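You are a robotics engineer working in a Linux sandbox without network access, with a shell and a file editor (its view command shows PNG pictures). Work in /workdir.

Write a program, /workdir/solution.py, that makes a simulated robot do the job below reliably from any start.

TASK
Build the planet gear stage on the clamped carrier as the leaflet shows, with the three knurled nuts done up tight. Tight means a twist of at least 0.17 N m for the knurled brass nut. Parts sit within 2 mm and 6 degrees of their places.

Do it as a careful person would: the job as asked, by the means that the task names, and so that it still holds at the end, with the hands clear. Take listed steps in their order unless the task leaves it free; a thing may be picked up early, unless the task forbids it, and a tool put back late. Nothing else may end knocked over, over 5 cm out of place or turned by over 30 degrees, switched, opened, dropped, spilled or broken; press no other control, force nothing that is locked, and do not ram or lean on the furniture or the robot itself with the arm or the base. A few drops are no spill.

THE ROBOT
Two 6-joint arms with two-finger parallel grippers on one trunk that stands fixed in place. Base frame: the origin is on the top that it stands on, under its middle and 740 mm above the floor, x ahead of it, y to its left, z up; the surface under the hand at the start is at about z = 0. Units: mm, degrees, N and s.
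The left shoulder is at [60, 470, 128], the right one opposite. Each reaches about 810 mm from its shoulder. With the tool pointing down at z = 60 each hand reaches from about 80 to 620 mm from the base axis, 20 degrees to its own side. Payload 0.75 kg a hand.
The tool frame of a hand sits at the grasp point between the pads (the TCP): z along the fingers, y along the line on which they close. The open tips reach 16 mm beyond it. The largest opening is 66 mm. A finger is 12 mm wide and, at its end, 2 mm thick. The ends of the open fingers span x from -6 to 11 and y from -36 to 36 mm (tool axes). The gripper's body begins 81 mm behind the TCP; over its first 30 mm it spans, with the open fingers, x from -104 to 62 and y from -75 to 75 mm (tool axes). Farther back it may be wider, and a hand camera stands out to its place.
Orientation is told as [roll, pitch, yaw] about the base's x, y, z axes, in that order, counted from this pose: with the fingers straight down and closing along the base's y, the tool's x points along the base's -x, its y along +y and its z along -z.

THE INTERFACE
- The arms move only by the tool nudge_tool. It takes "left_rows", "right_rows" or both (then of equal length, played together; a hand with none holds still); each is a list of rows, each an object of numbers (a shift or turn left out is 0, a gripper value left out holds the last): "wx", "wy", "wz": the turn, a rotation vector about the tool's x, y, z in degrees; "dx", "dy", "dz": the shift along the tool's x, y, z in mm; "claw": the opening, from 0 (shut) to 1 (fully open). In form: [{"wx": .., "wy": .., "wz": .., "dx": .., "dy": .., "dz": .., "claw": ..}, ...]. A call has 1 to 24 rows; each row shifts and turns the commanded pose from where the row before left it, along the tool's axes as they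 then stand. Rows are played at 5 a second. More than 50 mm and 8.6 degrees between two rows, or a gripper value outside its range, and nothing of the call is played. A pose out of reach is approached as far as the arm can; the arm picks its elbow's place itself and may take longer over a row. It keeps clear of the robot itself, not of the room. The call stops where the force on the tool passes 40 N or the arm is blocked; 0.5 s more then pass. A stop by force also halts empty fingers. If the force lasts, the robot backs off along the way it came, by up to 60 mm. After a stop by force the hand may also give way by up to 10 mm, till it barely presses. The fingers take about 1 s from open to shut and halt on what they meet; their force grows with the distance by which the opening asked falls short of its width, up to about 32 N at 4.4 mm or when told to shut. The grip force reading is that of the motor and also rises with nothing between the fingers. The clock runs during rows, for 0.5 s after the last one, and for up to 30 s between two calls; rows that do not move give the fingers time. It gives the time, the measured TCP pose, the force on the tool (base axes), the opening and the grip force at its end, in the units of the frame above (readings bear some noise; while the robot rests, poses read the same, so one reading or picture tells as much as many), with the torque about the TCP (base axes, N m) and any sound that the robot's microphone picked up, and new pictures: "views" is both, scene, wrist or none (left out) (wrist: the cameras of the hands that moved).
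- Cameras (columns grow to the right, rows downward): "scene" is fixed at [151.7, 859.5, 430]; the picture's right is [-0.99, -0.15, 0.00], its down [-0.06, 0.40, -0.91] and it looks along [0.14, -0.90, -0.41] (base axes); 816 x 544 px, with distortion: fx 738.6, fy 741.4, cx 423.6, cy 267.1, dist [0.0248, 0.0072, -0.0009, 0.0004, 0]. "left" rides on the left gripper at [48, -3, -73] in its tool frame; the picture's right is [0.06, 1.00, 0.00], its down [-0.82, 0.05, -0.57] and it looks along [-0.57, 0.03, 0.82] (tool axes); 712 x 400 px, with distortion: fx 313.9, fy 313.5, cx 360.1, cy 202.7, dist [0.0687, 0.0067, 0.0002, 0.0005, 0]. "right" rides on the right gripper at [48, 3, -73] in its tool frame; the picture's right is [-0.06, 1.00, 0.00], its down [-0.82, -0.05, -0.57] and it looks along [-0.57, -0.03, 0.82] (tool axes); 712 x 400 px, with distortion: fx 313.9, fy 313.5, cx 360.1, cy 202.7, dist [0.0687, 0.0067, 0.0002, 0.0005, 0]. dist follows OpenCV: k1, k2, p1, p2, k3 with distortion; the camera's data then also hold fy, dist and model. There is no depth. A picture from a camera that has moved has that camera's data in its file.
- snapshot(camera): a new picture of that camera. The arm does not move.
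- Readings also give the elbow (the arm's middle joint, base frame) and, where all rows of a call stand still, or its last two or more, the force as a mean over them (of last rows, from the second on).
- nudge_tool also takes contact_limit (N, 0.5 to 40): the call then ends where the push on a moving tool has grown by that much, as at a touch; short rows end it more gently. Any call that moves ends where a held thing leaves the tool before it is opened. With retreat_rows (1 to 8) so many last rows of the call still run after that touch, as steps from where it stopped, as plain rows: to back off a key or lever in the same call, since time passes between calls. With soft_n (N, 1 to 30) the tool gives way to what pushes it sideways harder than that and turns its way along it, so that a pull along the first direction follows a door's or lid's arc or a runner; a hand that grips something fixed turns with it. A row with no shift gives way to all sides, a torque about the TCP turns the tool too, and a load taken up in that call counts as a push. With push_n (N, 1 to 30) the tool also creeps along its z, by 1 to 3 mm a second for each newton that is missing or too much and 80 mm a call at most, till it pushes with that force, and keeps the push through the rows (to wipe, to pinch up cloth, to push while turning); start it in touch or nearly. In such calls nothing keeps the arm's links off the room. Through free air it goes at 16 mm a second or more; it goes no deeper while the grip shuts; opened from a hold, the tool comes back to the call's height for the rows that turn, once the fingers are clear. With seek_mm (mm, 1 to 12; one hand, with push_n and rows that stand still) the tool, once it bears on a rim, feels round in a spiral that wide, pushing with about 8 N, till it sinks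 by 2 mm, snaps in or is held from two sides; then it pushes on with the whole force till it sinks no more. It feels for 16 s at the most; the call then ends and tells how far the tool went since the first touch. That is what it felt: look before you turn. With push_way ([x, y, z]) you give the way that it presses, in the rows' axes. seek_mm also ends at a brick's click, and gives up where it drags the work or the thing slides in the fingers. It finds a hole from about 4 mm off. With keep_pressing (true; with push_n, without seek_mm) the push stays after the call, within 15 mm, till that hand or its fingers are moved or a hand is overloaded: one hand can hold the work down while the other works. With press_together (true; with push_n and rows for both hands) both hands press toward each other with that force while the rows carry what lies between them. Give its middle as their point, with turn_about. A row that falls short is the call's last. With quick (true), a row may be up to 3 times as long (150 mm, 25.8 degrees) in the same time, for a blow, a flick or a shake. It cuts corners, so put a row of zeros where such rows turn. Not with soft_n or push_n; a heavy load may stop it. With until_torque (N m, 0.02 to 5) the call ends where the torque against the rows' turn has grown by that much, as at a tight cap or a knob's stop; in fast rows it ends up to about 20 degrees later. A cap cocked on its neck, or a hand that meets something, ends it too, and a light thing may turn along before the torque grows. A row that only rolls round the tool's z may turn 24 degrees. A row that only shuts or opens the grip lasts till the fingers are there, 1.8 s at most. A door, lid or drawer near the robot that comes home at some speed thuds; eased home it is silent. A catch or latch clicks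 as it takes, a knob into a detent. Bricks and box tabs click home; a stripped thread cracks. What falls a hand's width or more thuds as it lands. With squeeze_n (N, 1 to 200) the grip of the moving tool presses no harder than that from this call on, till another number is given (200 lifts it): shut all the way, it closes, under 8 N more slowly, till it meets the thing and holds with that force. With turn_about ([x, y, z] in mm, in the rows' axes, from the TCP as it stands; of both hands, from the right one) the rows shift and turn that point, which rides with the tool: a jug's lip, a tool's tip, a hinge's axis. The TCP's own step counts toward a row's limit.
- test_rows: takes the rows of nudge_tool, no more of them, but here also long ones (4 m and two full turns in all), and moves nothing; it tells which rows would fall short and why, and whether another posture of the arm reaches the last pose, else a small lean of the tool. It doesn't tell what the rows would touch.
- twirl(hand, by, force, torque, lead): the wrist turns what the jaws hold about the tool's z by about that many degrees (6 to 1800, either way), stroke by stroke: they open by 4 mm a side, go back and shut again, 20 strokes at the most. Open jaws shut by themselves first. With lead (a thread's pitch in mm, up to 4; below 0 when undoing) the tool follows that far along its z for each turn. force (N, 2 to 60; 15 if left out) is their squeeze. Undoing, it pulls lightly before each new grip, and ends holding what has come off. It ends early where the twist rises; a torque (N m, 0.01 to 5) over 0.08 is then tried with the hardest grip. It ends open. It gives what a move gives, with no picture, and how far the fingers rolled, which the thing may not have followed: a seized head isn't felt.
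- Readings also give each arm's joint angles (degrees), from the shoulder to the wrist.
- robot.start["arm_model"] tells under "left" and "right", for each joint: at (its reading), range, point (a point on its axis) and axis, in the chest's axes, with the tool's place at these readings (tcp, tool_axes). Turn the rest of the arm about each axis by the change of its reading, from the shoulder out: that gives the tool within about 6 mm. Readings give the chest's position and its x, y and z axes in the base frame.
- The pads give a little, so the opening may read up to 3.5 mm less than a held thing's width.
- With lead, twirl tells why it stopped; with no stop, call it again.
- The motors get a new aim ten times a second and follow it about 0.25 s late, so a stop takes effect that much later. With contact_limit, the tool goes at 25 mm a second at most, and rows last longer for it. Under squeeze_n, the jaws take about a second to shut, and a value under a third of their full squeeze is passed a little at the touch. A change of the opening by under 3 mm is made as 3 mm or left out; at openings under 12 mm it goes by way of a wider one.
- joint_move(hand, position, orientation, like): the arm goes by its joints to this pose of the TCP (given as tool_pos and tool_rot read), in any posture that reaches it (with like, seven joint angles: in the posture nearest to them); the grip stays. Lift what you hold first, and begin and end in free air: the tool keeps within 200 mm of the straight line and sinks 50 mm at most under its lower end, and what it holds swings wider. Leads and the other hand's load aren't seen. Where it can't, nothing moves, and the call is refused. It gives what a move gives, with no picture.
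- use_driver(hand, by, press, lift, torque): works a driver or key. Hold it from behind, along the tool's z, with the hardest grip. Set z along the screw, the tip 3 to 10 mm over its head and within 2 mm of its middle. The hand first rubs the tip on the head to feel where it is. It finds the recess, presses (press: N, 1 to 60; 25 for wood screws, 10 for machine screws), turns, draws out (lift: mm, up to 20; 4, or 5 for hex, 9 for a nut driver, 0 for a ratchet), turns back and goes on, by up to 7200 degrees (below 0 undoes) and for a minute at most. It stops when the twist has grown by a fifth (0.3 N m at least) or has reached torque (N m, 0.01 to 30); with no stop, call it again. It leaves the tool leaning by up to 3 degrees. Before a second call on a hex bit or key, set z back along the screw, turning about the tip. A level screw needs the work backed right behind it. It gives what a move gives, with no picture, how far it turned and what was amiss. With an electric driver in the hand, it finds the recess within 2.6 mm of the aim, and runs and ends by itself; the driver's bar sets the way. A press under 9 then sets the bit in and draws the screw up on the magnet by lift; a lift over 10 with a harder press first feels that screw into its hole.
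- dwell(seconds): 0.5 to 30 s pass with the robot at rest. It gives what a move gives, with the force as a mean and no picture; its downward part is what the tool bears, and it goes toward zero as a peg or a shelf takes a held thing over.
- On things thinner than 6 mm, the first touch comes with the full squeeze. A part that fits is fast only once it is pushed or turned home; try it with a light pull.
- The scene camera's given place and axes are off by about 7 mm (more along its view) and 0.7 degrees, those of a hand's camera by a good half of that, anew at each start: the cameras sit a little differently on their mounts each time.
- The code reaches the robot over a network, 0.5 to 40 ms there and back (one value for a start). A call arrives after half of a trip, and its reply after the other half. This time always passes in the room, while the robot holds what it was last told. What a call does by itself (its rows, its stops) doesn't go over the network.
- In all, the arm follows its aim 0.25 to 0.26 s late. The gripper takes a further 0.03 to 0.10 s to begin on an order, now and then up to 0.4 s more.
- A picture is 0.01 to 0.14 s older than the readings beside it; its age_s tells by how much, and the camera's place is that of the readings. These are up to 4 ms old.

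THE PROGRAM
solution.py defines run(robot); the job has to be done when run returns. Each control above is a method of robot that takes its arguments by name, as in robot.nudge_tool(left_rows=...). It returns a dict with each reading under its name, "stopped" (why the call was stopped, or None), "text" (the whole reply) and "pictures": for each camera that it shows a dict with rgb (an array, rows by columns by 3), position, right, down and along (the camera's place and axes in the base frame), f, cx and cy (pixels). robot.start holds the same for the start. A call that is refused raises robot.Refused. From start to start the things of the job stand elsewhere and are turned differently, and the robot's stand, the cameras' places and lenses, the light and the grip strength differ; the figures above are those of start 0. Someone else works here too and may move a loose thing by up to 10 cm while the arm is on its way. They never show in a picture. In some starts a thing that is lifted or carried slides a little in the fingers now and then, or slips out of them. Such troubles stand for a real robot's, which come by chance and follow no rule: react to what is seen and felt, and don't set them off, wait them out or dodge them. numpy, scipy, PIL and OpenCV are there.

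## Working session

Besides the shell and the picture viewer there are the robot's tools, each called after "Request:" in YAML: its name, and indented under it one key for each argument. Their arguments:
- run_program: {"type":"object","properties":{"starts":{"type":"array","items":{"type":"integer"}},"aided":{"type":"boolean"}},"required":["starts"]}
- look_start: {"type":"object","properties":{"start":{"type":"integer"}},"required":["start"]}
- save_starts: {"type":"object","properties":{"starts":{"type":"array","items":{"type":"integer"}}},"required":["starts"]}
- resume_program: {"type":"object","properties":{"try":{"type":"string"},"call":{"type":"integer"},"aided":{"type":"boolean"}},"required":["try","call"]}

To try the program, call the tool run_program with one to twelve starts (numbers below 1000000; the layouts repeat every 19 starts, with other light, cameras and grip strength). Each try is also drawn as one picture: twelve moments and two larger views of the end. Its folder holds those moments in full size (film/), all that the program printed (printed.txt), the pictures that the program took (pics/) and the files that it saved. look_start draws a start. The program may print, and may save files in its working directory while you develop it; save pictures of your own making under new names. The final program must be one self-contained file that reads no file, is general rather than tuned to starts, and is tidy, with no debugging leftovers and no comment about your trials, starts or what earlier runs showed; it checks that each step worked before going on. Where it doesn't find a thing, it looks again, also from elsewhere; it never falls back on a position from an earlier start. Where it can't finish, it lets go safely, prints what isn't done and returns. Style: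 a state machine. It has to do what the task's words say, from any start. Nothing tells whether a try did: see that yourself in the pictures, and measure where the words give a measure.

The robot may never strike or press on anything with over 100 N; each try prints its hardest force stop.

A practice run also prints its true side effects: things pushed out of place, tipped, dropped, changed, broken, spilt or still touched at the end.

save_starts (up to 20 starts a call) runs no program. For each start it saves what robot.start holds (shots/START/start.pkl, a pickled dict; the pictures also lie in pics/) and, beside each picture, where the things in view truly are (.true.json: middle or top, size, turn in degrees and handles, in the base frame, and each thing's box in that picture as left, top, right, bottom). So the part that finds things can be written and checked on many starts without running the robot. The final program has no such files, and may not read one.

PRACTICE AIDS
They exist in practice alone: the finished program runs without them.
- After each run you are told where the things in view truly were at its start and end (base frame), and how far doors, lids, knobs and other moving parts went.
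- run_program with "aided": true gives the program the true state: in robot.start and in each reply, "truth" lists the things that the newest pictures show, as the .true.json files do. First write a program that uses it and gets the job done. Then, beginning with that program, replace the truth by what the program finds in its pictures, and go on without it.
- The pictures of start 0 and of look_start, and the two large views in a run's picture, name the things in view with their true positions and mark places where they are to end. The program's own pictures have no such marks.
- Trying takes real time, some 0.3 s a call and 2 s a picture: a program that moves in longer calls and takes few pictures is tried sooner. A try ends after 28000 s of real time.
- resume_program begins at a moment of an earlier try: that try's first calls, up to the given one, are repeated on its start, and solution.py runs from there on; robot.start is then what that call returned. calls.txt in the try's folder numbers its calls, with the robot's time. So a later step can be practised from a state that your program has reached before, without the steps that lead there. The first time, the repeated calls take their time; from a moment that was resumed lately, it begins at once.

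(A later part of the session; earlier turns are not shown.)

View /workdir/runs/038_start211/film.png

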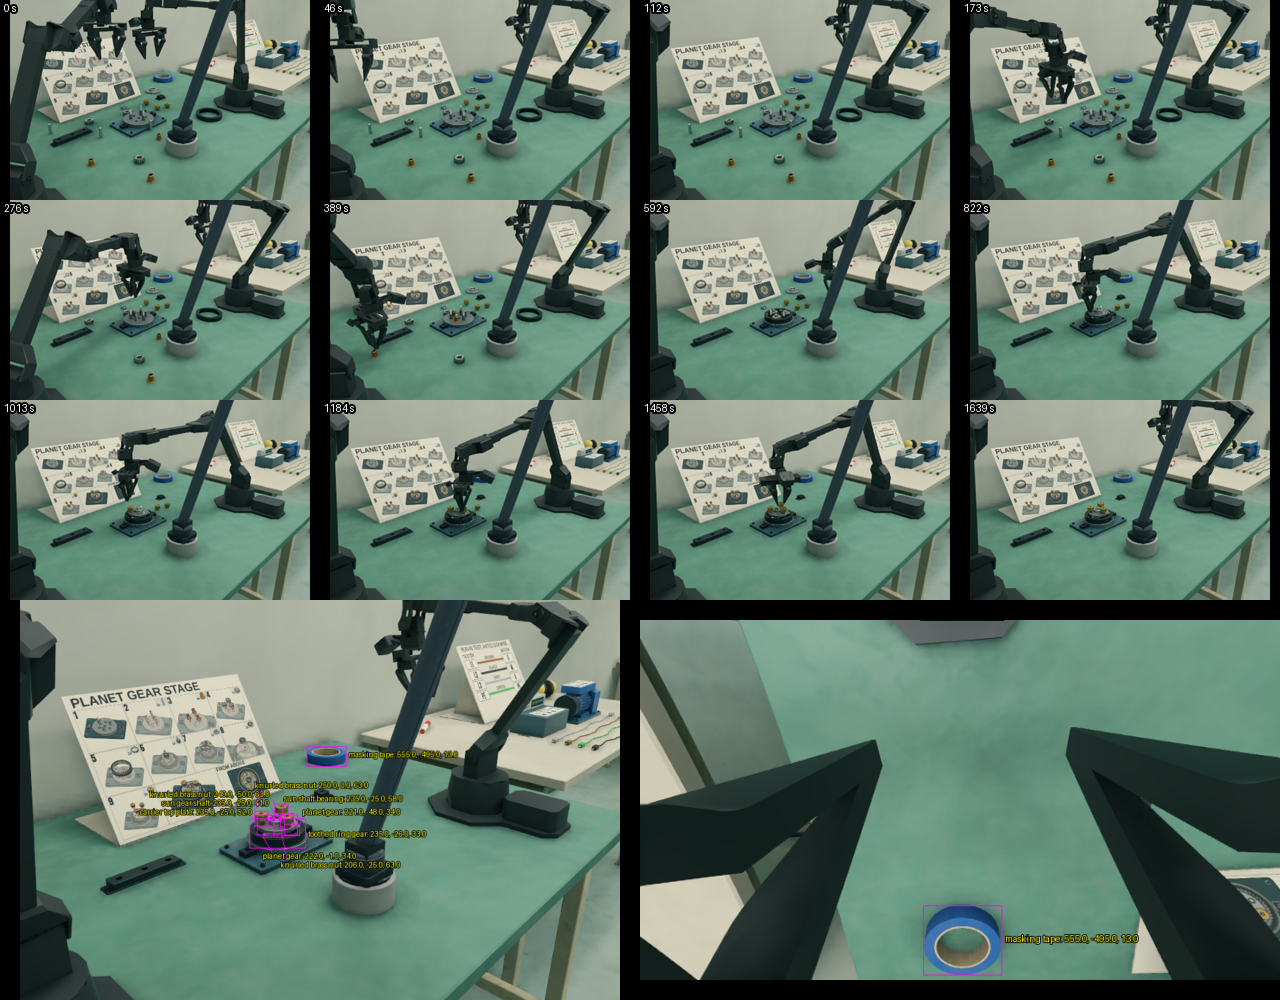

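View /workdir/runs/038_start212/film.png

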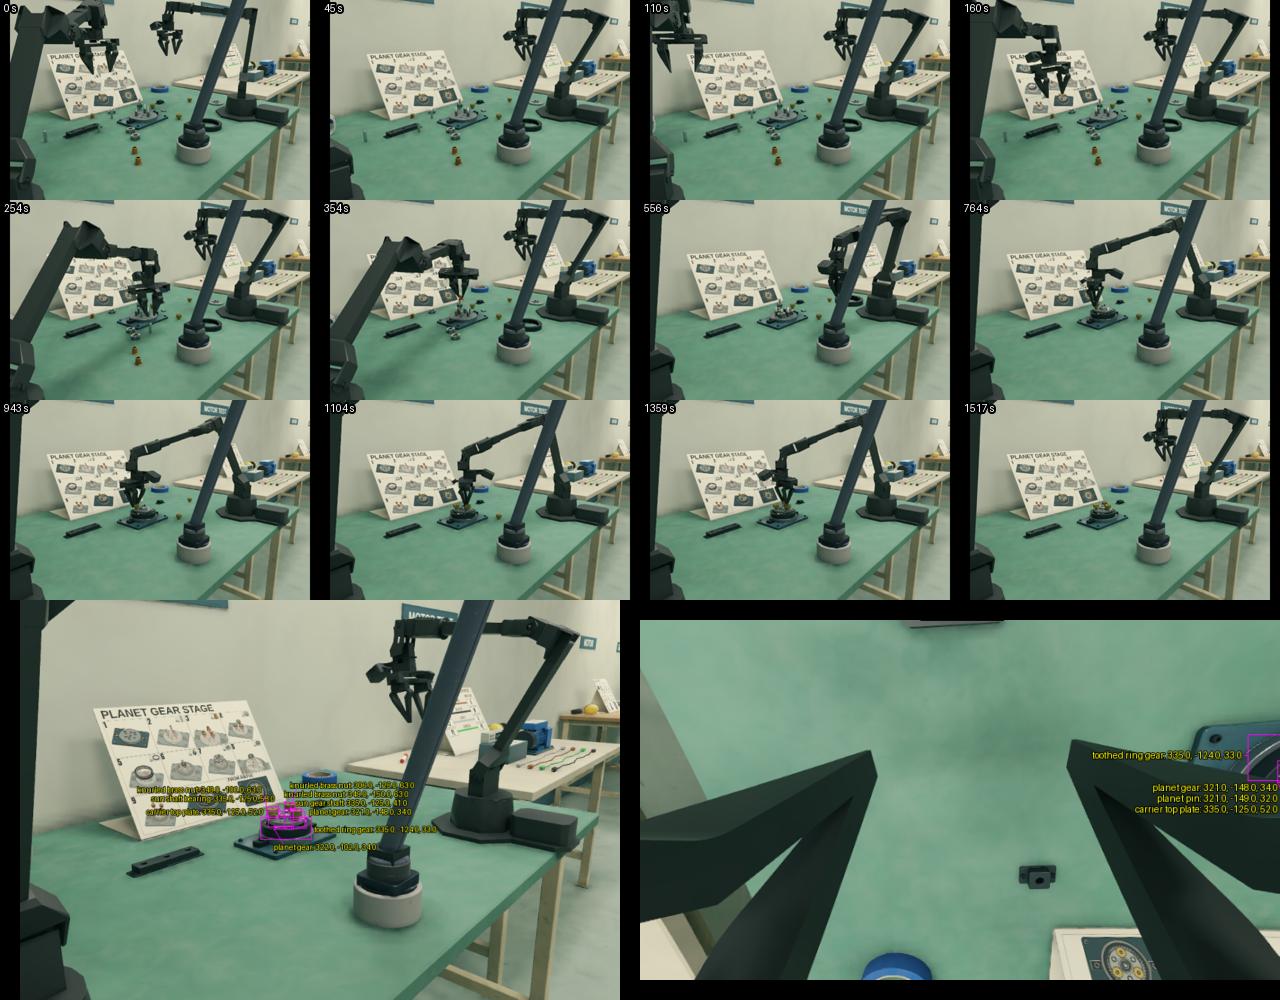

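View /workdir/runs/038_start213/film.png

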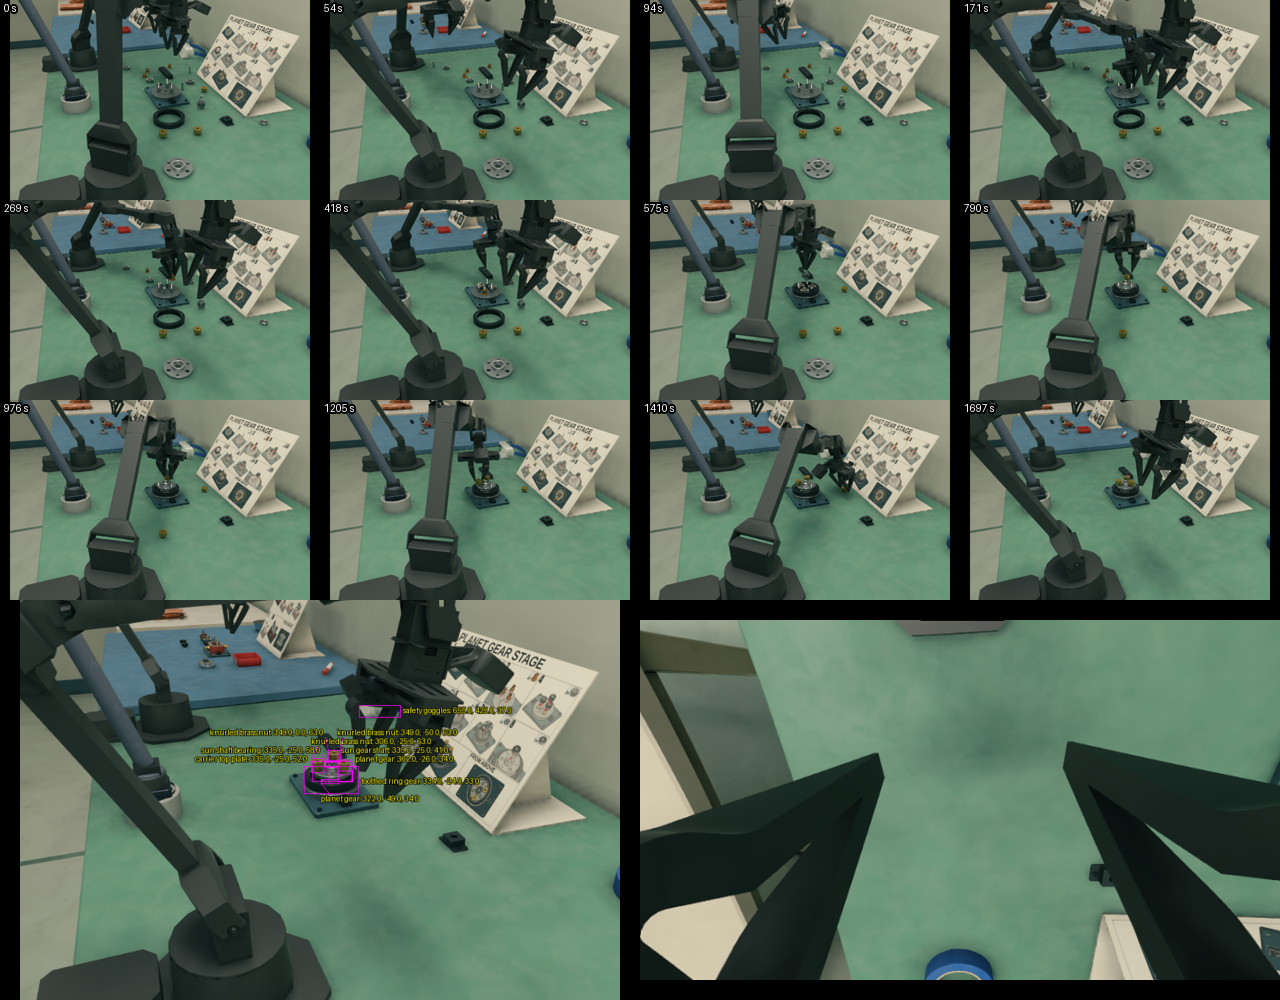

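```bash
cd /workdir; ls src dev; cat src/60_arm.py
```

```text
dev:
base.py
drops.py
drops2.py
e1.py
e2.py
e3.py
e4.py
e5.py
e6.py
e7.py
e8.py
grips.py
hooks.py
nuts.py
oldck.py
pushes.py
rec.py
resume.txt
stress.py
sunturn.py
tonut.py
toplate.py

src:
00_head.py
10_geometry.py
20_edges.py
30_fingers.py
40_shapes.py
45_spotting.py
50_kinematics.py
60_arm.py
65_table.py
70_plan.py
80_job.py
# ---------------------------------------------------------------- one arm

class Blocked(Exception):
    """A move could not be made, or was stopped on its way."""


class Slipped(Exception):
    """The part has left the fingers."""


class Arm:
    """Moves one hand to true poses and looks through its camera."""

    ROW_SHIFT, ROW_TURN, ROW_ROLL, ROWS = 40.0, 7.8, 23.0, 23
    EMPTY = 4.0         # shut fingers that stand wider than this hold something
    LAG = np.array([0.14, -0.3, -0.1, 0.05, -0.2, -0.05])   # by which the joints trail their command in a descent
    PLAY = np.array([0.27, 0.35, 0.85, 0.1, 0.0, 0.1])      # what friction adds to it when they turn back
    LOAD_PLAY = np.array([0, 0.18, 0, 0, 0, 0])             # and how that grows with each N m that they bear

    def __init__(self, robot, hand, calibration):
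        self.robot, self.hand, self.calibration = robot, hand, calibration
        self.chain = Chain(robot.start, hand)
        self.angles = np.array(robot.start[f'{hand}_joint angles'])[JOINTS]
        self.laden = False
        self.usual_lag = self.LAG
        self.read(robot.start)
        self.resync()
        self.mount, self.mount_score = None, -1.0
        self.find_mount()

    def read(self, reply):
        angles = np.array(reply[f'{self.hand}_joint angles'])[JOINTS]
        self.calibration.travelled(self.hand, angles - self.angles)
        turn = Rotation.from_euler('xyz', reply[f'{self.hand}_tool_rot'], degrees=True).as_matrix()
        self.read_tool = pose(turn @ TOOL_DOWN, reply[f'{self.hand}_tool_pos'])
        self.angles = angles
        self.opening = reply[f'{self.hand}_opening']
        self.force = np.array(reply[f'{self.hand}_wrist_force'])
        self.torque = np.array(reply[f'{self.hand}_wrist_torque'])
        self.picture = reply.get('pictures', {}).get(self.hand)

    def resync(self):
        """After a call that chose its own end, the commanded pose is only about the measured one."""
        self.command, self.lag, self.anchored = self.angles, self.usual_lag, False

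    def anchor(self):
        """Makes the commanded pose known again, by a move on the spot."""
        frame = self.chain.forward(self.command)
        orientation = Rotation.from_matrix(frame[:3, :3] @ TOOL_DOWN.T).as_euler('xyz', degrees=True)
        try:
            self.read(self.robot.joint_move(hand=self.hand, position=frame[:3, 3].tolist(), orientation=orientation.tolist(),
                                            like=np.insert(self.command, 2, 0).tolist()))
        except self.robot.Refused:
            return
        self.anchored = True

    @property
    def error(self):
        return self.calibration.error(self.hand, self.chain, self.angles)

    @property
    def tool(self):
        """The tool's true pose."""
        return self.chain.forward(self.angles + self.error) @ inverse(self.chain.forward(self.angles)) @ self.read_tool

    def joints_for(self, target):
        """The readings at which the tool truly has this pose."""
        angles = self.chain.solve(target)
        angles = angles - self.calibration.error(self.hand, self.chain, angles - self.error)
        if self.chain.margins(angles).min() < -1:
            raise Blocked(f'the {self.hand} hand cannot reach {np.round(target[:3, 3])}')
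        return angles

    def margins(self, targets):
        """About how far each joint stays from its limits at each of many poses."""
        return self.chain.margins(self.chain.solve(targets) - self.error)

    def within_reach(self, target):
        """The pose, drawn towards the shoulder and turned as far as the arm's length and its joints' limits call for."""
        inward = unit((self.chain.shoulder - wrist_of(target)) * (1, 1, 0))
        targets = np.array([shifted(target, inward * by) for by in range(0, 200, 4)])
        target = targets[np.argmax(self.margins(targets)[:, 2] > 3)]
        for _ in range(20):
            angles = self.chain.solve(target) - self.error
            past = (angles - np.clip(angles, self.chain.LOW, self.chain.HIGH)) * (0, 0, 0, 1, 1, 1)
            if past.any():
                target = pose(self.chain.forward(angles - 1.5 * np.sign(past) + self.error)[:3, :3], target[:3, 3])
        return target

    def nudge(self, rows, look=False, **options):
        """Plays rows; tells whether the call ran to its end."""
        if look:
            rows, options = rows + [{}], dict(options, views='wrist')
        reply = self.robot.nudge_tool(**{f'{self.hand}_rows': rows}, **options)
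        self.read(reply)
        whole = not reply['stopped'] and not any('out of reach' in key for key in reply)
        if not whole:
            self.resync()
        if self.laden and (self.opening < self.EMPTY or 'left the tool' in str(reply['stopped'])):
            raise Slipped()
        return whole

    def play(self, legs, end, opening=None, look=False, **options):
        """Sends the command through lists of poses, a call for each, to these joint angles."""
        frame, self.command = self.chain.forward(self.command), end
        for leg in legs:
            rows = [row for a, b in zip([frame] + leg, leg) for row in self.rows(a, b)]
            frame = leg[-1]
            if opening is not None and leg is legs[0]:
                rows[0]['claw'] = float(min(opening / FULL_OPENING, 1))
            for first in range(0, len(rows), self.ROWS):
                last = leg is legs[-1] and first + self.ROWS >= len(rows)
                if not self.nudge(rows[first:first + self.ROWS], look and last, **options):
                    return False
        return True

    @staticmethod
    def rows(a, b):
        """The fewest rows that lead from one pose to another."""
        step = step_between(a, b)
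        count = int(max(norm(step[:3]) / 48, norm(step[3:]) / 8.4)) + 1
        frames = [stepped(a, step * share) for share in np.linspace(0, 1, count + 1)]
        steps = [inverse(here) @ there for here, there in zip(frames, frames[1:])]
        return [dict(zip(('dx', 'dy', 'dz', 'wx', 'wy', 'wz'), map(float, np.r_[s[:3, 3], rotvec(s)]))) for s in steps]

    def path(self, start, end, inward, shares):
        """Poses between two sets of joint angles; the wrist goes straight, or by inward nearer to the shoulder."""
        first, last = self.chain.forward(start), self.chain.forward(end)
        ends = np.array([wrist_of(first), wrist_of(last)]) - self.chain.shoulder
        inner = min(200.0, *np.linalg.norm(ends[:, :2], axis=1))
        frames = []
        for share in shares:
            turn = self.chain.forward(start + share * (end - start))[:3, :3]
            out = (ends[0] + share * (ends[1] - ends[0])) * (1, 1, 0)
            place = self.chain.shoulder + unit(out) * max(norm(out) - inward * np.sin(np.pi * share), inner)
            place += HAND_LENGTH * turn[:, 2]
            frames.append(pose(turn, [*place[:2], first[2, 3] + share * (last[2, 3] - first[2, 3])]))
        return frames

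    def legs(self, start, end, pace, inward):
        """The poses of the rows along a path: one eased list for each call."""
        samples = self.path(start, end, inward, np.linspace(0, 1, 13))
        steps = np.array([step_between(a, b) for a, b in zip(samples, samples[1:])])
        length = 12 * max(np.linalg.norm(steps[:, :3], axis=1).max() / pace,
                          np.linalg.norm(steps[:, 3:], axis=1).max() / self.ROW_TURN)
        calls = int(length // 20) + 1
        for count in range(1, self.ROWS):
            speeds = np.minimum(np.minimum(np.arange(1, count + 1), np.arange(count, 0, -1)), 3) / 3
            if speeds.sum() >= length / calls:
                break
        return [self.path(start, end, inward, (call + np.cumsum(speeds) / speeds.sum()) / calls) for call in range(calls)]

    def go(self, target, pace=ROW_SHIFT, inward=0.0, **options):
        """Moves to a true pose, allowing for the joints' friction; pace is the longest step of a row."""
        goal = self.joints_for(target)
        play = self.PLAY + self.LOAD_PLAY * self.chain.load(goal)
        self.lag, trail = self.usual_lag, self.usual_lag - play * (goal - self.angles < -0.15)
        if not self.play(self.legs(self.angles + trail, goal + trail, pace, inward), goal + trail, **options):
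            raise Blocked(f'the {self.hand} arm was stopped on its way')

    def rise(self, by, pace=25.0, **options):
        """Goes straight up as far as the arm can, and from there on as nearly so as it can."""
        targets = np.array([shifted(self.tool, UP * height) for height in np.linspace(0, by, 11)])
        straight = np.cumprod((self.margins(targets) > (-1, -1, 3, 0, 0, 0)).all(-1)).sum()
        if 2 < straight < len(targets):
            self.go(targets[straight - 1], pace)
        self.go(self.within_reach(targets[-1]), pace, **options)

    def dip(self, target, rise=0.0, circle=0.0, twist=0.0, about=None, **options):
        """Comes straight down towards a pose, aiming off by the lag that the joints have shown.

        With rise, it first goes up to so far over the pose, so that every joint comes the same way again.
        With circle, it ends in a small round, which shakes what it holds into a hole.
        With twist, it ends in a turn to and fro about the vertical through the point about.
        """
        goal = self.joints_for(target)
        rates = self.chain.rates(goal)
        end, path = goal + self.lag, []
        if rise:
            back = np.array([0.55, 1.9, 0, 0, 0, 0])
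            top = self.chain.solve(shifted(self.chain.forward(end), rise * UP))
            path = [self.command - (0, back[1] + 0.5, 0, 0, 0, 0), top - back, top - back, top]
        start = path[-1] if path else self.command
        count = int(np.clip(abs(rates[2] @ (end - start)) / 2.5 + 1, 2, 10))
        path += [start + (end - start) * np.sin(share) for share in np.linspace(0, 1.3, count + 1)[1:-1]] + [end]
        frames = [self.chain.forward(angles) for angles in path]
        last = frames[-1]
        if circle:
            frames += [shifted(last, np.r_[polar(circle, angle), 0]) for angle in range(0, 420, 60)] + [last]
        if twist:
            frames += [spun(last, twist * share, last[:3, 3] + about - target[:3, 3])
                       for share in (0.5, 1, 0.5, 0, -0.5, -1, -0.5, 0)]
        if not self.play([frames], end, **options):
            raise Blocked(f'the {self.hand} arm was stopped on its way down')

    def probe(self, target, **options):
        """Dips to a pose in free air, and learns from where the tool comes to rest."""
        self.dip(target, rise=11, **options)
        self.usual_lag = self.usual_lag + 0.3 * np.clip(self.command - self.angles - self.usual_lag, -1, 1)
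        self.learn_lag(target)

    def learn_lag(self, target, share=0.6):
        """Takes note that the last dip should have ended at this pose."""
        miss = np.linalg.solve(self.chain.rates(self.angles), step_between(self.tool, target))
        self.lag = self.lag + share * np.clip(miss, -2.5, 2.5)

    def roll(self, angle, step=ROW_ROLL, still=0, look=False):
        """Turns the wrist alone, clockwise as the hand sees it, step degrees a row, and then stands still for some rows."""
        count = int(abs(angle) / step) + 2
        speeds = np.minimum(np.minimum(np.arange(1, count + 1), np.arange(count, 0, -1)), 2)
        rows = [{'wz': float(turn)} for turn in angle * speeds / speeds.sum()] + [{}] * still
        self.command = self.command + (0, 0, 0, 0, 0, angle * self.chain.signs[5])
        if not self.nudge(rows, look):
            raise Blocked(f'the {self.hand} wrist was stopped in its turn')

    @property
    def twist(self):
        """The torque (N m) with which what it holds resists a clockwise turn."""
        return -float(self.torque @ self.read_tool[:3, 2])

    def grip(self, opening, **options):
        self.laden = False
        self.nudge([{'claw': float(min(opening / FULL_OPENING, 1))}], **options)

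    def raw_view(self):
        """The picture that came with the last move, or a new one."""
        if self.picture is None:
            self.picture = self.robot.snapshot(camera=self.hand)['pictures'][self.hand]
        return View(self.picture)

    def find_mount(self):
        """Finds how the camera truly sits, from the open fingers in its picture."""
        mount, score = camera_mount(self.raw_view(), self.read_tool, self.opening)
        if score > self.mount_score:
            self.mount, self.mount_score = mount, score

    def view(self):
        view = self.raw_view()
        view.camera = self.tool @ self.mount
        blank_fingers(view, self.tool, self.opening)
        return view

    def sight(self, view, shape, frame, on_carrier, scatter, least, cover=()):
        """Finds the carrier or the watched part in the view; a fit that scores least tunes the calibration."""
        rates = self.calibration.sensitivity(self.hand, self.chain, self.angles, frame, on_carrier)
        spread = self.calibration.spread(rates, scatter)
        fit = view.find(shape, frame, spread, cover)
        if fit.score >= least:
            seen = inverse(view.camera) @ fit.pose
            self.calibration.update(rates, spread, step_between(frame, fit.pose), fit.info)
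            view.camera = self.tool @ self.mount
            fit.pose = view.camera @ seen
        return fit
```

```bash
cd /workdir; cat src/70_plan.py; ls runs/038_start210/pics | head -60
```

```text
# ---------------------------------------------------------------- choosing how to hold and move a part

CLEAR = 100.0           # height at which a hand and its load travel
RING_WALL = 46.6        # the radius at which the ring is taken
BESIDE_RING = 71.0      # and that at which the half-shut hand stands clear of it
ASKEW = 8.5             # by how much the line on which the fingers close may leave the level in a nut's stroke
HOVER = pose(None, [0, 0, -110])    # from where the hand makes sure of a part, counted from where it takes it
GAZE = unit(np.array([-0.45, 0, 1]))    # a line of sight of the hand's camera that passes between the fingers
LOW_FINGER = finger_points(0)[:, 2] > TIP - 20
LEANS = np.arange(-60, 45, 4)       # about the line on which the fingers close; below 0 the camera's side is low


def grasp(kind, tilt, twist, lean, aside=0.0):
    """The tool's pose in the frame of a part that rests with this tilt, as it takes it.

    A lying part is taken by its sides near its top end or, with the tool twisted by a right angle, by its ends.
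    """
    rest = kind.rest(tilt)
    if tilt % 180:
        point = apply(rest, [0, aside, kind.height / 2 if twist % 180 else kind.height - kind.hold / 2])
        point[2] = max(point[2] - 7, 1.0)
    elif tilt:
        point = UP * max(kind.height - max(kind.profile)[1] - kind.hold, 4)
    else:
        point = np.array([0, RING_WALL * (kind is RING), kind.height - kind.hold])
    turn = rot([0, 0, twist]) @ TOOL_DOWN @ rot([0, lean, 0])
    lowest = 0.0 if kind is NUT and not lean else 3 - 4.5 * np.clip(lean / 30, -1, 1)
    return inverse(rest) @ pose(turn, point - turn @ [lowest, 0, TIP])


def grasps(kind, tilt):
    twists = range(0, 120, 20) if kind.period else (0, 180) if tilt or kind is RING else (0,)
    holds = [grasp(kind, tilt, twist, lean) for twist in twists for lean in LEANS]
    if tilt % 180:
        holds += [grasp(kind, tilt, twist, lean, aside)
                  for twist in (-90, 90) for lean in (-24, -12, 0, 12, 24) for aside in (-3.5, 3.5)]
    return np.array(holds)


def headings(period, first=0.0):
    return first + np.arange(0, 360, period or 10)


def poses(part, turns):
    return np.array([replace(part, heading=heading).frame for heading in turns])


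def roll_allowed(lean):
    """How far a leaning tool may roll each way before its pads sit too askew on an upright nut."""
    return np.degrees(np.arcsin(np.sin(np.radians(ASKEW)) / np.sin(np.radians(lean)))) if lean > ASKEW else 360.0


def opening_to_ring(tool, give):
    """The opening at which the back of a finger bears on the centred ring, for a tool beside it in the carrier's frame."""
    ring, openings = Shape(tubes=[(0, 0, 0, RING.radius, DISC, DISC + RING.height)]), np.arange(18, 46, 0.25)
    gaps = [ring.gap(apply(tool, finger_points(opening, np.arange(0, 20, 0.5)))).min() for opening in openings]
    return openings[np.argmax(np.less(gaps, -give))]


@dataclass
class Move:
    """A way to take a part and to bring it to its slot, or else to another resting place."""

    cost: float
    arm: Arm = None
    part: Part = None
    hold: np.ndarray = None     # the tool's pose in the part's frame
    turn: float = 0.0           # the part's turn on the carrier
    rest: Part = None
    span: float = 0.0           # of a stroke, for a nut


class Planner:
    """Weighs the ways in which the arms can hold things; a cost of 1 is a slight drawback."""

    EASE = np.array([6.0, 10, 25, 60, 20, 110])         # each joint is at ease this far from its limits
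    WEIGHTS = np.array([1.0, 1, 2, 1, 1, 0.8])
    DETOUR = 3.0                                        # the cost of setting a part down and taking it anew

    def __init__(self, arms, table):
        self.arms, self.table = arms, table
        self.shunned = []       # the arms and poses with which something has failed

    def strain(self, arm, tools, lift):
        """How awkward each pose is for an arm that must come down to it from lift above; infinite if impossible."""
        margins = np.minimum(arm.margins(tools), arm.margins(shifted(tools, lift * UP)))
        cost = np.clip(1 - margins / self.EASE, 0, 1) @ self.WEIGHTS
        high = np.delete(arm.margins(shifted(tools, CLEAR * UP)), 2, axis=-1)
        for other, tool in self.shunned:
            alike = np.clip(np.einsum('...ij,ij', tools[..., :3, :3], tool[:3, :3]) - 2, 0, 1) ** 5
            cost = cost + 3 * alike * (other is arm) * (np.linalg.norm(tools[..., :3, 3] - tool[:3, 3], axis=-1) < 60)
        return np.where(np.minimum(margins.min(-1), high.min(-1) + 1) > 1.5, cost, np.inf)

    def body_cost(self, tools, relief):
        points = apply_all(shifted(tools, -10 * UP), BODY)
        return np.where(points[..., 2].min(-1) > -7, self.table.crowding(relief, points), np.inf)

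    def at_table(self, arm, part, turns, holds, relief):
        """The cost of holding a resting part, for each hold and each heading; a lying one is best seen from above."""
        tools = poses(part, turns) @ holds[:, None]
        cost = self.strain(arm, tools, 40) + np.where(lean_of(tools) < 61, lean_of(tools) / 25, np.inf)
        cost += 2 * part.lying * ((tools[..., :3, :3] @ GAZE)[..., 2] > -0.6)
        cost[np.delete(arm.margins(tools @ HOVER), 2, axis=-1).min(-1) < 1] = np.inf
        able = np.isfinite(cost)
        fingers = np.array([finger_points(part.opening(hold)) for hold in holds])[np.nonzero(able)[0]]
        fingers = apply_all(shifted(tools[able], 2 * UP), fingers)
        clash = np.clip(3 - self.table.gap(fingers[:, LOW_FINGER], part).min(-1), 0, 5)
        cost[able] += self.body_cost(tools[able], relief) + self.table.crowding(relief, fingers) + 5 * clash
        return cost

    def at_carrier(self, arm, slot, holds, height, relief):
        """The cost of holding a part at a height in its slot, for each hold and each heading."""
        local = np.array([slot.frame(np.eye(4), height, turn) for turn in headings(slot.kind.period)]) @ holds[:, None]
        tools = self.table.calibration.carrier @ local
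        lean = lean_of(tools)
        cost = np.where(lean < 41, lean / 8 + ((lean - 14).clip(0) / 7) ** 2, np.inf)
        cost += self.strain(arm, tools, slot.clear - height)
        able = np.isfinite(cost)
        if able.any():
            room = self.table.built.gap(apply_all(local[able], finger_points(slot.kind.width + 6))).min(-1)
            short = min(room.max(), 6) - room
            cost[able] += self.body_cost(tools[able], relief) + short.clip(0) / 2 + 2 * np.minimum(short, 1.5 - room).clip(0)
        return cost

    def fetch(self, slot, parts, active):
        """The best move that brings one of the parts to the slot, or nearer to that."""
        holds, relief = grasps(slot.kind, 0), self.table.relief()
        placing = {arm: self.at_carrier(arm, slot, holds, slot.loose, relief) for arm in self.arms}
        best, picks = Move(np.inf), []
        for part in parts:
            holds, turns, relief = grasps(part.kind, part.tilt), headings(part.period, part.heading), self.table.relief(part)
            for arm in self.arms:
                picking = self.at_table(arm, part, turns, holds, relief) + 0.3 * (arm is not active)
                ways = [Move(costs.min(), arm, replace(part, heading=turns[costs.argmin()]), hold)
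                        for costs, hold in zip(picking, holds)]
                picks.append([way for way in ways if np.isfinite(way.cost)])
                for way, costs in zip(ways, placing[arm] if not part.tilt else ()):
                    if way.cost + costs.min() < best.cost:
                        best = replace(way, cost=way.cost + costs.min(), turn=headings(part.period)[costs.argmin()])
        onward = {arm: cost.min() + self.DETOUR for arm, cost in placing.items()}
        for ways in picks:
            if ways and min(onward.values()) + min(way.cost for way in ways) < best.cost:
                best = min(best, self.shift(ways, onward), key=lambda move: move.cost)
        return best

    def shift(self, ways, onward):
        """The best move to a free spot of the table for a part that one arm holds in one of these ways.

        onward is what it then costs each arm to bring the part from there to its slot.
        """
        arm, part, kind = ways[0].arm, ways[0].part, ways[0].part.kind
        holds, relief = np.array([way.hold for way in ways]), self.table.relief(part)
        spots = self.table.cells[::4, ::4][self.table.widened(relief, kind.radius + 40)[::4, ::4] < 5]
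        over = np.array([pose(TOOL_DOWN, [*spot, 30]) for spot in spots]).reshape(-1, 4, 4)
        ease = {other: self.strain(other, over, 60) for other in self.arms}
        later = np.min([onward[other] + ease[other] for other in self.arms], 0) + np.linalg.norm(spots - part.place, axis=1) / 400
        lying = [tilt for tilt in kind.tilts if tilt % 180]
        askew = 0.4 * np.degrees(np.arctan2(kind.profile[0][0], kind.height / 2))
        best, tried = Move(np.inf), []
        for index in np.argsort(later + ease[arm]):
            if len(tried) == 8:
                break
            if any(norm(spots[index] - spot) < 60 for spot in tried):
                continue
            tried.append(spots[index])
            for tilt in lying if part.tilt == 180 else (0, askew, *lying) if part.tilt else (0,):
                rest, turns = Part(kind, tilt, spots[index]), headings(0)
                cost = self.at_table(arm, rest, turns, holds, relief) + later[index] + 0.5 * (tilt == askew)
                cost += np.array([way.cost for way in ways])[:, None]
                if tilt in lying:
                    cost += 4 * self.DETOUR + self.at_table(arm, rest, turns, grasp(kind, tilt, 180, -44)[None], relief)
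                way, turn = np.unravel_index(cost.argmin(), cost.shape)
                if cost.min() < best.cost:
                    best = replace(ways[way], cost=cost.min(), rest=replace(rest, heading=turns[turn]))
        return best

    def strokes(self, slot, active):
        """The best way to turn a nut on its stud by rolling the wrist; its hold is that at a stroke's start."""
        best, turns = Move(np.inf), headings(0)
        holds = np.array([pose(TOOL_DOWN @ rot([0, lean, 0]), UP * (NUT.height - NUT.hold / 2))
                          @ pose(None, [-1, 0, NUT.hold / 2 - TIP]) for lean in LEANS])
        places = np.array([slot.frame(self.table.calibration.carrier, slot.seat, turn) for turn in turns])
        for arm in self.arms:
            for hold, lean, costs in zip(holds, abs(LEANS), self.at_carrier(arm, slot, holds, slot.seat, self.table.relief())):
                angles = arm.chain.solve(places @ hold) - arm.error
                back, on = (np.clip(arm.chain.room_to_roll(angles, way) - 4, 1, roll_allowed(lean)) for way in (-1, 1))
                costs = costs + 300 / (back + on) + 0.5 * (arm is not active)
                at = costs.argmin()
                if costs[at] < best.cost:
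                    best = Move(costs[at], arm, None, hold @ upright(0, 0, 0, -back[at]), turns[at], span=back[at] + on[at])
        return best

    def push(self, astray, active):
        """The best way to hold the hand beside the ring, on the side to which this has strayed."""
        slot = slot_of(RING)
        holds = np.array([grasp(RING, 0, twist, lean) for twist in (0, 180) for lean in LEANS])
        holds, turns = shifted(holds, (0, BESIDE_RING - RING_WALL, 2)), headings(0)
        amiss = wrap(yaw_of(self.table.calibration.carrier) + turns + 90 - bearing_of(astray))
        moves = []
        for arm in self.arms:
            costs = self.at_carrier(arm, slot, holds, slot.seat, self.table.relief())
            costs += (amiss / 14) ** 2 + 0.5 * (arm is not active)
            hold, turn = np.unravel_index(costs.argmin(), costs.shape)
            moves.append(Move(costs.min(), arm, hold=slot.frame(np.eye(4), slot.seat, turns[turn]) @ holds[hold]))
        return min(moves, key=lambda move: move.cost)

    def overlook(self, place, ways, arms):
        """The arm and the pose from which a camera looks at a place from near, about along one of these ways, if any can."""
        turns = np.array([rot([0, 0, heading]) @ TOOL_DOWN @ rot([0, lean, 0])
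                          for heading in range(0, 360, 15) for lean in range(-40, 31, 10)])
        amiss, options = np.degrees(np.arccos((turns @ GAZE @ unit(np.array(ways)).T).max(-1))), []
        for rank, arm in enumerate(arms):
            tools = np.array([pose(turn, place - turn @ (arm.mount[:3, 3] + 200 * GAZE)) for turn in turns])
            costs = self.strain(arm, tools, 0) / 2 + self.body_cost(tools, self.table.relief()) + amiss / 10
            options.append((costs.min() + 0.7 * rank, arm, tools[costs.argmin()]))
        cost, arm, tool = min(options, key=lambda option: option[0])
        return (arm, tool) if np.isfinite(cost) else (None, None)

    def inward(self, arm, target, points):
        """How far the arm should draw in on its way to a pose, for the sake of these points of the hand."""
        def cost(inward):
            tools = np.array(arm.path(arm.angles, arm.joints_for(target), inward, np.linspace(0, 1, 16)))
            past = np.clip(-arm.chain.margins(arm.chain.solve(tools)).min(), 0, 10)
            return self.table.crowding(relief, apply_all(tools, points)).sum() + 3 * past + inward / 100

        relief = self.table.relief()
        return min((0, 70, 150), key=cost)


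000_left.json
000_left.png
000_right.json
000_right.png
000_scene.json
000_scene.png
004_right.json
004_right.png
006_right.json
006_right.png
007_right.json
007_right.png
011_left.json
011_left.png
012_left.json
012_left.png
014_left.json
014_left.png
015_left.json
015_left.png
017_left.json
017_left.png
018_left.json
018_left.png
020_left.json
020_left.png
023_right.json
023_right.png
025_right.json
025_right.png
027_right.json
027_right.png
029_right.json
029_right.png
031_right.json
031_right.png
032_right.json
032_right.png
034_right.json
034_right.png
038_left.json
038_left.png
039_left.json
039_left.png
041_left.json
041_left.png
042_left.json
042_left.png
044_left.json
044_left.png
046_left.json
046_left.png
048_left.json
048_left.png
049_left.json
049_left.png
051_left.json
051_left.png
053_left.json
053_left.png
```

```bash
cd /workdir; sed -n 1,330p src/80_job.py
```

```text
# ---------------------------------------------------------------- the job

class State(Enum):
    LOCATE = auto()     # find the carrier
    CALIBRATE = auto()  # show it to both hands' cameras
    SEARCH = auto()     # look over the table
    INSPECT = auto()    # look from above and from the side at what may be a stray part
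    CHOOSE = auto()     # pick a part for the next slot, and a way to take it
    APPROACH = auto()   # bring the hand over the part and make sure of it
    GRASP = auto()
    CARRY = auto()
    SET_DOWN = auto()   # leave the part where, or as, it is better to take
    INSERT = auto()     # feel for the hole, pin or stud
    LOWER = auto()      # bring the part down to its seat and let go
    START_NUT = auto()  # turn a nut onto its thread before the fingers first let go of it
    REACH_NUT = auto()  # bring the hand that can turn it best over it
    TURN_NUT = auto()   # one stroke of the wrist
    CHECK = auto()      # see that the part sits
    PRESS = auto()
    CENTRE = auto()     # see that the ring lies in the middle of its play
    PUSH = auto()
    TURN_SUN = auto()   # free a ring that will not be pushed
    LOST = auto()       # the part has left the fingers
    BACK_OFF = auto()   # a move was stopped
    END = auto()


class Job:
    """The state machine; each state is the method of its name, which returns the next state."""

    SCATTER = [0.4, 0.4, 0.4, 0.12, 0.12, 0.08]     # of the carrier's seen pose, beyond what the calibration explains
    SNUG = 0.17             # N m, as read: a nut that resists so much has met its seat
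    TIGHT = 0.23            # N m, as read: the twist asked for, and what the wrist's friction may add
    STRONG = 0.28           # N m, as read: what strong fingers give before they ride over the knurl
    STALLS = 8              # strokes at its seat, each of which still takes a nut a degree or two further
    SWUNG = 15              # degrees by which a part may tip in the fingers before it is set down and taken anew
    PATIENCE = 24           # setbacks for one slot

    def __init__(self, robot):
        self.calibration = Calibration()
        self.arms = [Arm(robot, hand, self.calibration) for hand in HANDS]
        self.table = Table(self.calibration)
        self.survey = Survey(self.arms)
        self.planner = Planner(self.arms, self.table)
        self.state, self.resume = State.LOCATE, State.LOCATE
        self.todo = leaflet()
        self.arm = None         # the one at work
        self.move = None
        self.held = None        # the pose of the part in the fingers, in the tool's axes
        self.seen = None        # the pose in which the part was last seen on the carrier
        self.setbacks = self.searches = self.presses = self.sun_turns = 0
        self.astray = np.zeros(2)   # how far the ring lay from the middle when it was last seen
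        self.ring_shifted = False   # whether it may have shifted since
        self.pushes = []        # the side of each push at the ring, and by how much the arm was taken to yield in it
        self.turned = 0.0       # degrees through which the nut at hand has been run down
        self.stalls = []        # the greatest twist of each stroke in which it stood fast
        self.trouble = None

    def run(self):
        while self.state is not State.END:
            self.step()
        self.end()

    def step(self):
        try:
            self.state = getattr(self, self.state.name.lower())()
        except Slipped:
            self.state = self.setback(State.LOST, 'it slipped from the fingers')
        except Blocked as blocked:
            if self.state is not State.BACK_OFF:
                self.resume = self.state
            self.state = self.setback(State.BACK_OFF, str(blocked))

    def setback(self, state, trouble):
        self.setbacks, self.trouble = self.setbacks + 1, trouble
        return state if self.setbacks < self.PATIENCE else State.END

    # ---- where things are

    @property
    def slot(self):
        return self.todo[0]

    @property
    def carrier(self):
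        return self.calibration.carrier

    def standing(self, part):
        return shifted(part.frame, self.calibration.table * UP)

    @property
    def grasp_pose(self):
        return self.standing(self.move.part) @ self.move.hold

    def slot_pose(self, height):
        return self.slot.frame(self.carrier, height, self.move.turn)

    def aim(self, height):
        """The tool's pose that puts the foot of the held part at a height in its slot."""
        return self.slot_pose(height) @ inverse(self.held)

    @property
    def height(self):
        return (self.arm.tool @ self.held)[2, 3] - self.calibration.table

    @property
    def seen_height(self):
        return self.seen[2, 3] - self.calibration.table

    @property
    def offset(self):
        return norm((self.arm.tool @ self.held)[:2, 3] - self.slot_pose(0)[:2, 3])

    # ---- looking

    def see_carrier(self, view):
        cover = [] if self.held is None else [(self.slot.kind.shape, self.arm.tool @ self.held)]
        return self.arm.sight(view, self.table.built, self.carrier, True, self.SCATTER, 0.3, cover).score >= 0.3

    def see_part(self, view):
        """Finds the part that is to be taken anew; tells whether it is there."""
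        part = self.move.part
        if part.lying or part.perched:
            return self.settles(view, 4)
        scatter = [0.3, 0.3, 0.8, 1, 1, 3 if part.period else 0.1]
        fit = self.arm.sight(view, part.shape, shifted(part.middle, self.calibration.table * UP), False, scatter, 0.25)
        if fit.score >= 0.25:
            part.place = self.calibration.watched[:2, 3]
            part.face(fit.pose)
        return fit.score >= 0.25

    def settles(self, view, leeway):
        """The same for a part that has fallen over or lies on other things."""
        part = self.move.part
        return settle(view if part.perched else self.table.blank_known(view, part.kind, part), part, leeway) > 0.4

    def see_held(self, view):
        """Finds how the part sits in the fingers, also if it has slid or swung; tells whether it was seen.

        One that was taken lying shows little more than its end, so only its slide along itself is found.
        """
        def fitted(swing, spread, turn):
            start, axes = pose(rot([0, swing, 0]) @ held[:3, :3], held[:3, 3]), np.kron(np.eye(2), turn[:3, :3])
            return view.find(shape, tool @ start, axes @ np.diag(np.square(spread)) @ axes.T)

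        def merit(fit):
            """Seen edge on, or if it is a pin end on, a part's rims run together and fit too easily."""
            sight = apply(inverse(fit.pose), view.eye)
            aslant, facing = norm(unit(sight)[:2]), abs(unit(sight)[2])
            return fit.score * min(2.5 * facing, 0.5 + 1.5 * aslant if part.kind is PIN else 1, 1)

        part, tool = self.move.part, self.arm.tool
        pinch = pose(None, apply(inverse(self.held), [3, 0, TIP - part.kind.hold / 2]))
        shape, held = part.shape.moved(*(UP * part.kind.height / 2 - pinch[:3, 3])), self.held @ pinch
        if part.lying:
            fit = fitted(0, [1.5, 1.5, 5, 0.7, 0.7, 0.7], tool @ held)
        else:
            roll = 5 if part.kind is RING else 1.5
            fit = fitted(0, [1, 0.5, 1, roll / 2, 2, 1.5], tool)
            for swings, gain in (([0], 0.08), ([-50, -30, -15, 15, 30, 50], 0.12)):
                slid = max((fitted(swing, [3, 0.7, 4.5, roll, 10, 4], tool) for swing in swings), key=merit)
                fit = slid if merit(slid) > fit.score + gain else fit
                if fit.score > 0.42:
                    break
        if fit.score > 0.3:
            self.held = inverse(tool) @ fit.pose @ inverse(pinch)
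        return fit.score > 0.3

    def see_work(self):
        view = self.arm.view()
        self.see_carrier(view)
        self.see_held(view)

    def see_placed(self, view, height, leeway):
        """The fit of the part that was let go at about this height in its slot."""
        spread = np.diag(np.square([1.0, 1, leeway, 2, 2, 2]))
        return view.find(self.slot.kind.shape, self.slot_pose(height), spread, [(self.table.built, self.carrier)])

    # ---- moving

    @property
    def arms_in_turn(self):
        return sorted(self.arms, key=lambda arm: arm is not self.arm)

    def use(self, arm):
        """Puts an arm to work, after the other has made room."""
        for other in self.arms:
            if other is not arm and self.arm is not arm:
                self.arm = other
                self.travel(outlook(other, 0, 230, 0), opening=FULL_OPENING)
        self.arm = arm

    def hand_points(self):
        points = np.vstack([BODY, finger_points(self.arm.opening)])
        if self.held is not None:
            points = np.vstack([points, apply(self.held, self.slot.kind.hoops).reshape(-1, 3)[::3]])
        return points

    def too_low(self, tool):
        """By how much the hand or its load would hang under the height of travel."""
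        return CLEAR - apply(tool, self.hand_points())[:, 2].min()

    def travel(self, target, opening=None, look=False):
        """Goes to a pose at the height of travel, and round whatever stands higher."""
        arm = self.arm
        if self.too_low(arm.tool) > 15:
            arm.rise(self.too_low(arm.tool))
        if not arm.anchored:
            arm.anchor()
        descends = self.too_low(target) > 15
        over = arm.within_reach(shifted(target, UP * self.too_low(target) * descends))
        inward = self.planner.inward(arm, over, self.hand_points())
        arm.go(over, inward=inward, opening=opening, look=look and not descends)
        if descends:
            arm.go(arm.within_reach(target), pace=20, look=look)

    def home_in(self, target, aside, below, above):
        """Dips to a pose, which target() gives, until the tool is near enough; tells whether it is."""
        for _ in range(5):
            miss = self.arm.tool[:3, 3] - target()[:3, 3]
            if norm(miss[:2]) < aside and -below < miss[2] < above:
                return True
            self.arm.probe(target())
        return norm(self.arm.tool[:3, 3] - target()[:3, 3]) < 2 * aside

    def let_go(self, opening):
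        self.arm.grip(opening)
        self.held = None

    # ---- the states

    def locate(self):
        """Looks for the carrier, first where both hands can work."""
        self.use(self.arms[1])
        self.survey.suspect(0.05, np.array([290.0, 0.0]), 110)
        while not self.survey.done:
            arm, tool = self.survey.next_view(self.arm)
            self.use(arm)
            self.travel(tool, opening=FULL_OPENING, look=True)
            arm.find_mount()
            frame = locate_carrier(arm.view())
            if frame is not None:
                self.calibration.state[Calibration.CARRIER] = (*frame[:2, 3], 0, yaw_of(frame))
                if self.see_carrier(arm.view()):
                    return State.CALIBRATE
        self.trouble = 'the carrier was not found'
        return State.END

    def calibrate(self):
        for arm in self.arms_in_turn:
            self.use(arm)
            for back, height in ((130, 200), (50, 120)):
                out = unit((self.carrier[:3, 3] - arm.chain.shoulder) * (1, 1, 0))
                tool = pose(rot([0, 0, bearing_of(out)]) @ TOOL_DOWN, self.carrier[:3, 3] - back * out + height * UP)
                tools = np.array([shifted(tool, (ahead, 0, 0)) for ahead in range(0, 100, 5)])
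                self.travel(tools[np.argmax(arm.margins(tools)[:, 0] > 2)], opening=FULL_OPENING, look=True)
                if back > 100:
                    arm.find_mount()
                view = arm.view()
                self.see_carrier(view)
                self.table.take_in(view)
        self.survey.suspect(1.0)
        return State.SEARCH

    def lacks(self, kind):
        return len(self.table.credible(kind)) < sum(slot.kind is kind for slot in self.todo)

    def search(self):
        """The first search covers the whole table; later ones end when the part, or a lead to it, is found."""
        table, kind = self.table, self.slot.kind
        while not self.survey.done and (not self.searches or self.lacks(kind) and not table.leads):
            arm, tool = self.survey.next_view(self.arm)
            self.use(arm)
            self.travel(tool, opening=FULL_OPENING, look=True)
            table.take_in(arm.view())
        self.searches += 1
        return State.INSPECT if self.lacks(kind) and table.leads else State.CHOOSE

    def inspect(self):
        table, beside = self.table, None
        lead = table.next_lead()
        above = self.look_at(lead, [-UP], self.arms_in_turn)
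        if above:
            table.take_in(above)
            lead = table.next_lead(lead)
            heading = aligned(above, replace(lead, tilt=90), 15).heading
            beside = self.look_at(lead, [np.r_[polar(1, heading + turn), -1] for turn in (-90, 90)], [self.arm]) or above
        if beside and lead.kind.broad:
            part = examine_broad([above, beside], lead)
        else:
            part = beside and examine([table.blank_known(view, lead.kind) for view in (above, beside)], lead)
        if not part or part.score < (0.53 if lead.kind.broad else 0.45 if lead.sure else 0.6):
            table.blanks.append(lead.place)
            return State.SEARCH
        part = replace(part, score=2.0, sure=True)
        table.forget(part)
        table.parts.append(part)
        return State.CHOOSE

    def choose(self):
        if self.ring_shifted:
            return State.CENTRE
        if not self.todo:
            return State.END
        kind = self.slot.kind
        parts = self.table.credible(kind)[:sum(slot.kind is kind for slot in self.todo)]
        parts = [part for part in parts if part.score > min(0.3, parts[0].score / 2)]
        parts = [part for part in parts if part.tilt or part.level] or parts
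        self.move = self.planner.fetch(self.slot, parts, self.arm)
        if np.isfinite(self.move.cost):
            self.table.lose(None)
            return State.APPROACH
        self.setbacks += 5
        self.table.parts = [part for part in self.table.parts if part not in parts]
        self.table.lose(kind)
        self.survey.suspect(1.0)
        return self.setback(State.SEARCH, 'it lies out of reach' if parts else 'it was not found')

    def look_at(self, lead, ways, arms):
        """A view of a lead from near, or None if no arm can get there."""
        arm, tool = self.planner.overlook(lead.middle[:3, 3], ways, arms)
        if arm is None:
            return None
        self.use(arm)
        self.travel(tool, opening=FULL_OPENING, look=True)
        return arm.view()

    def approach(self):
        move, part = self.move, self.move.part
        self.use(move.arm)
```

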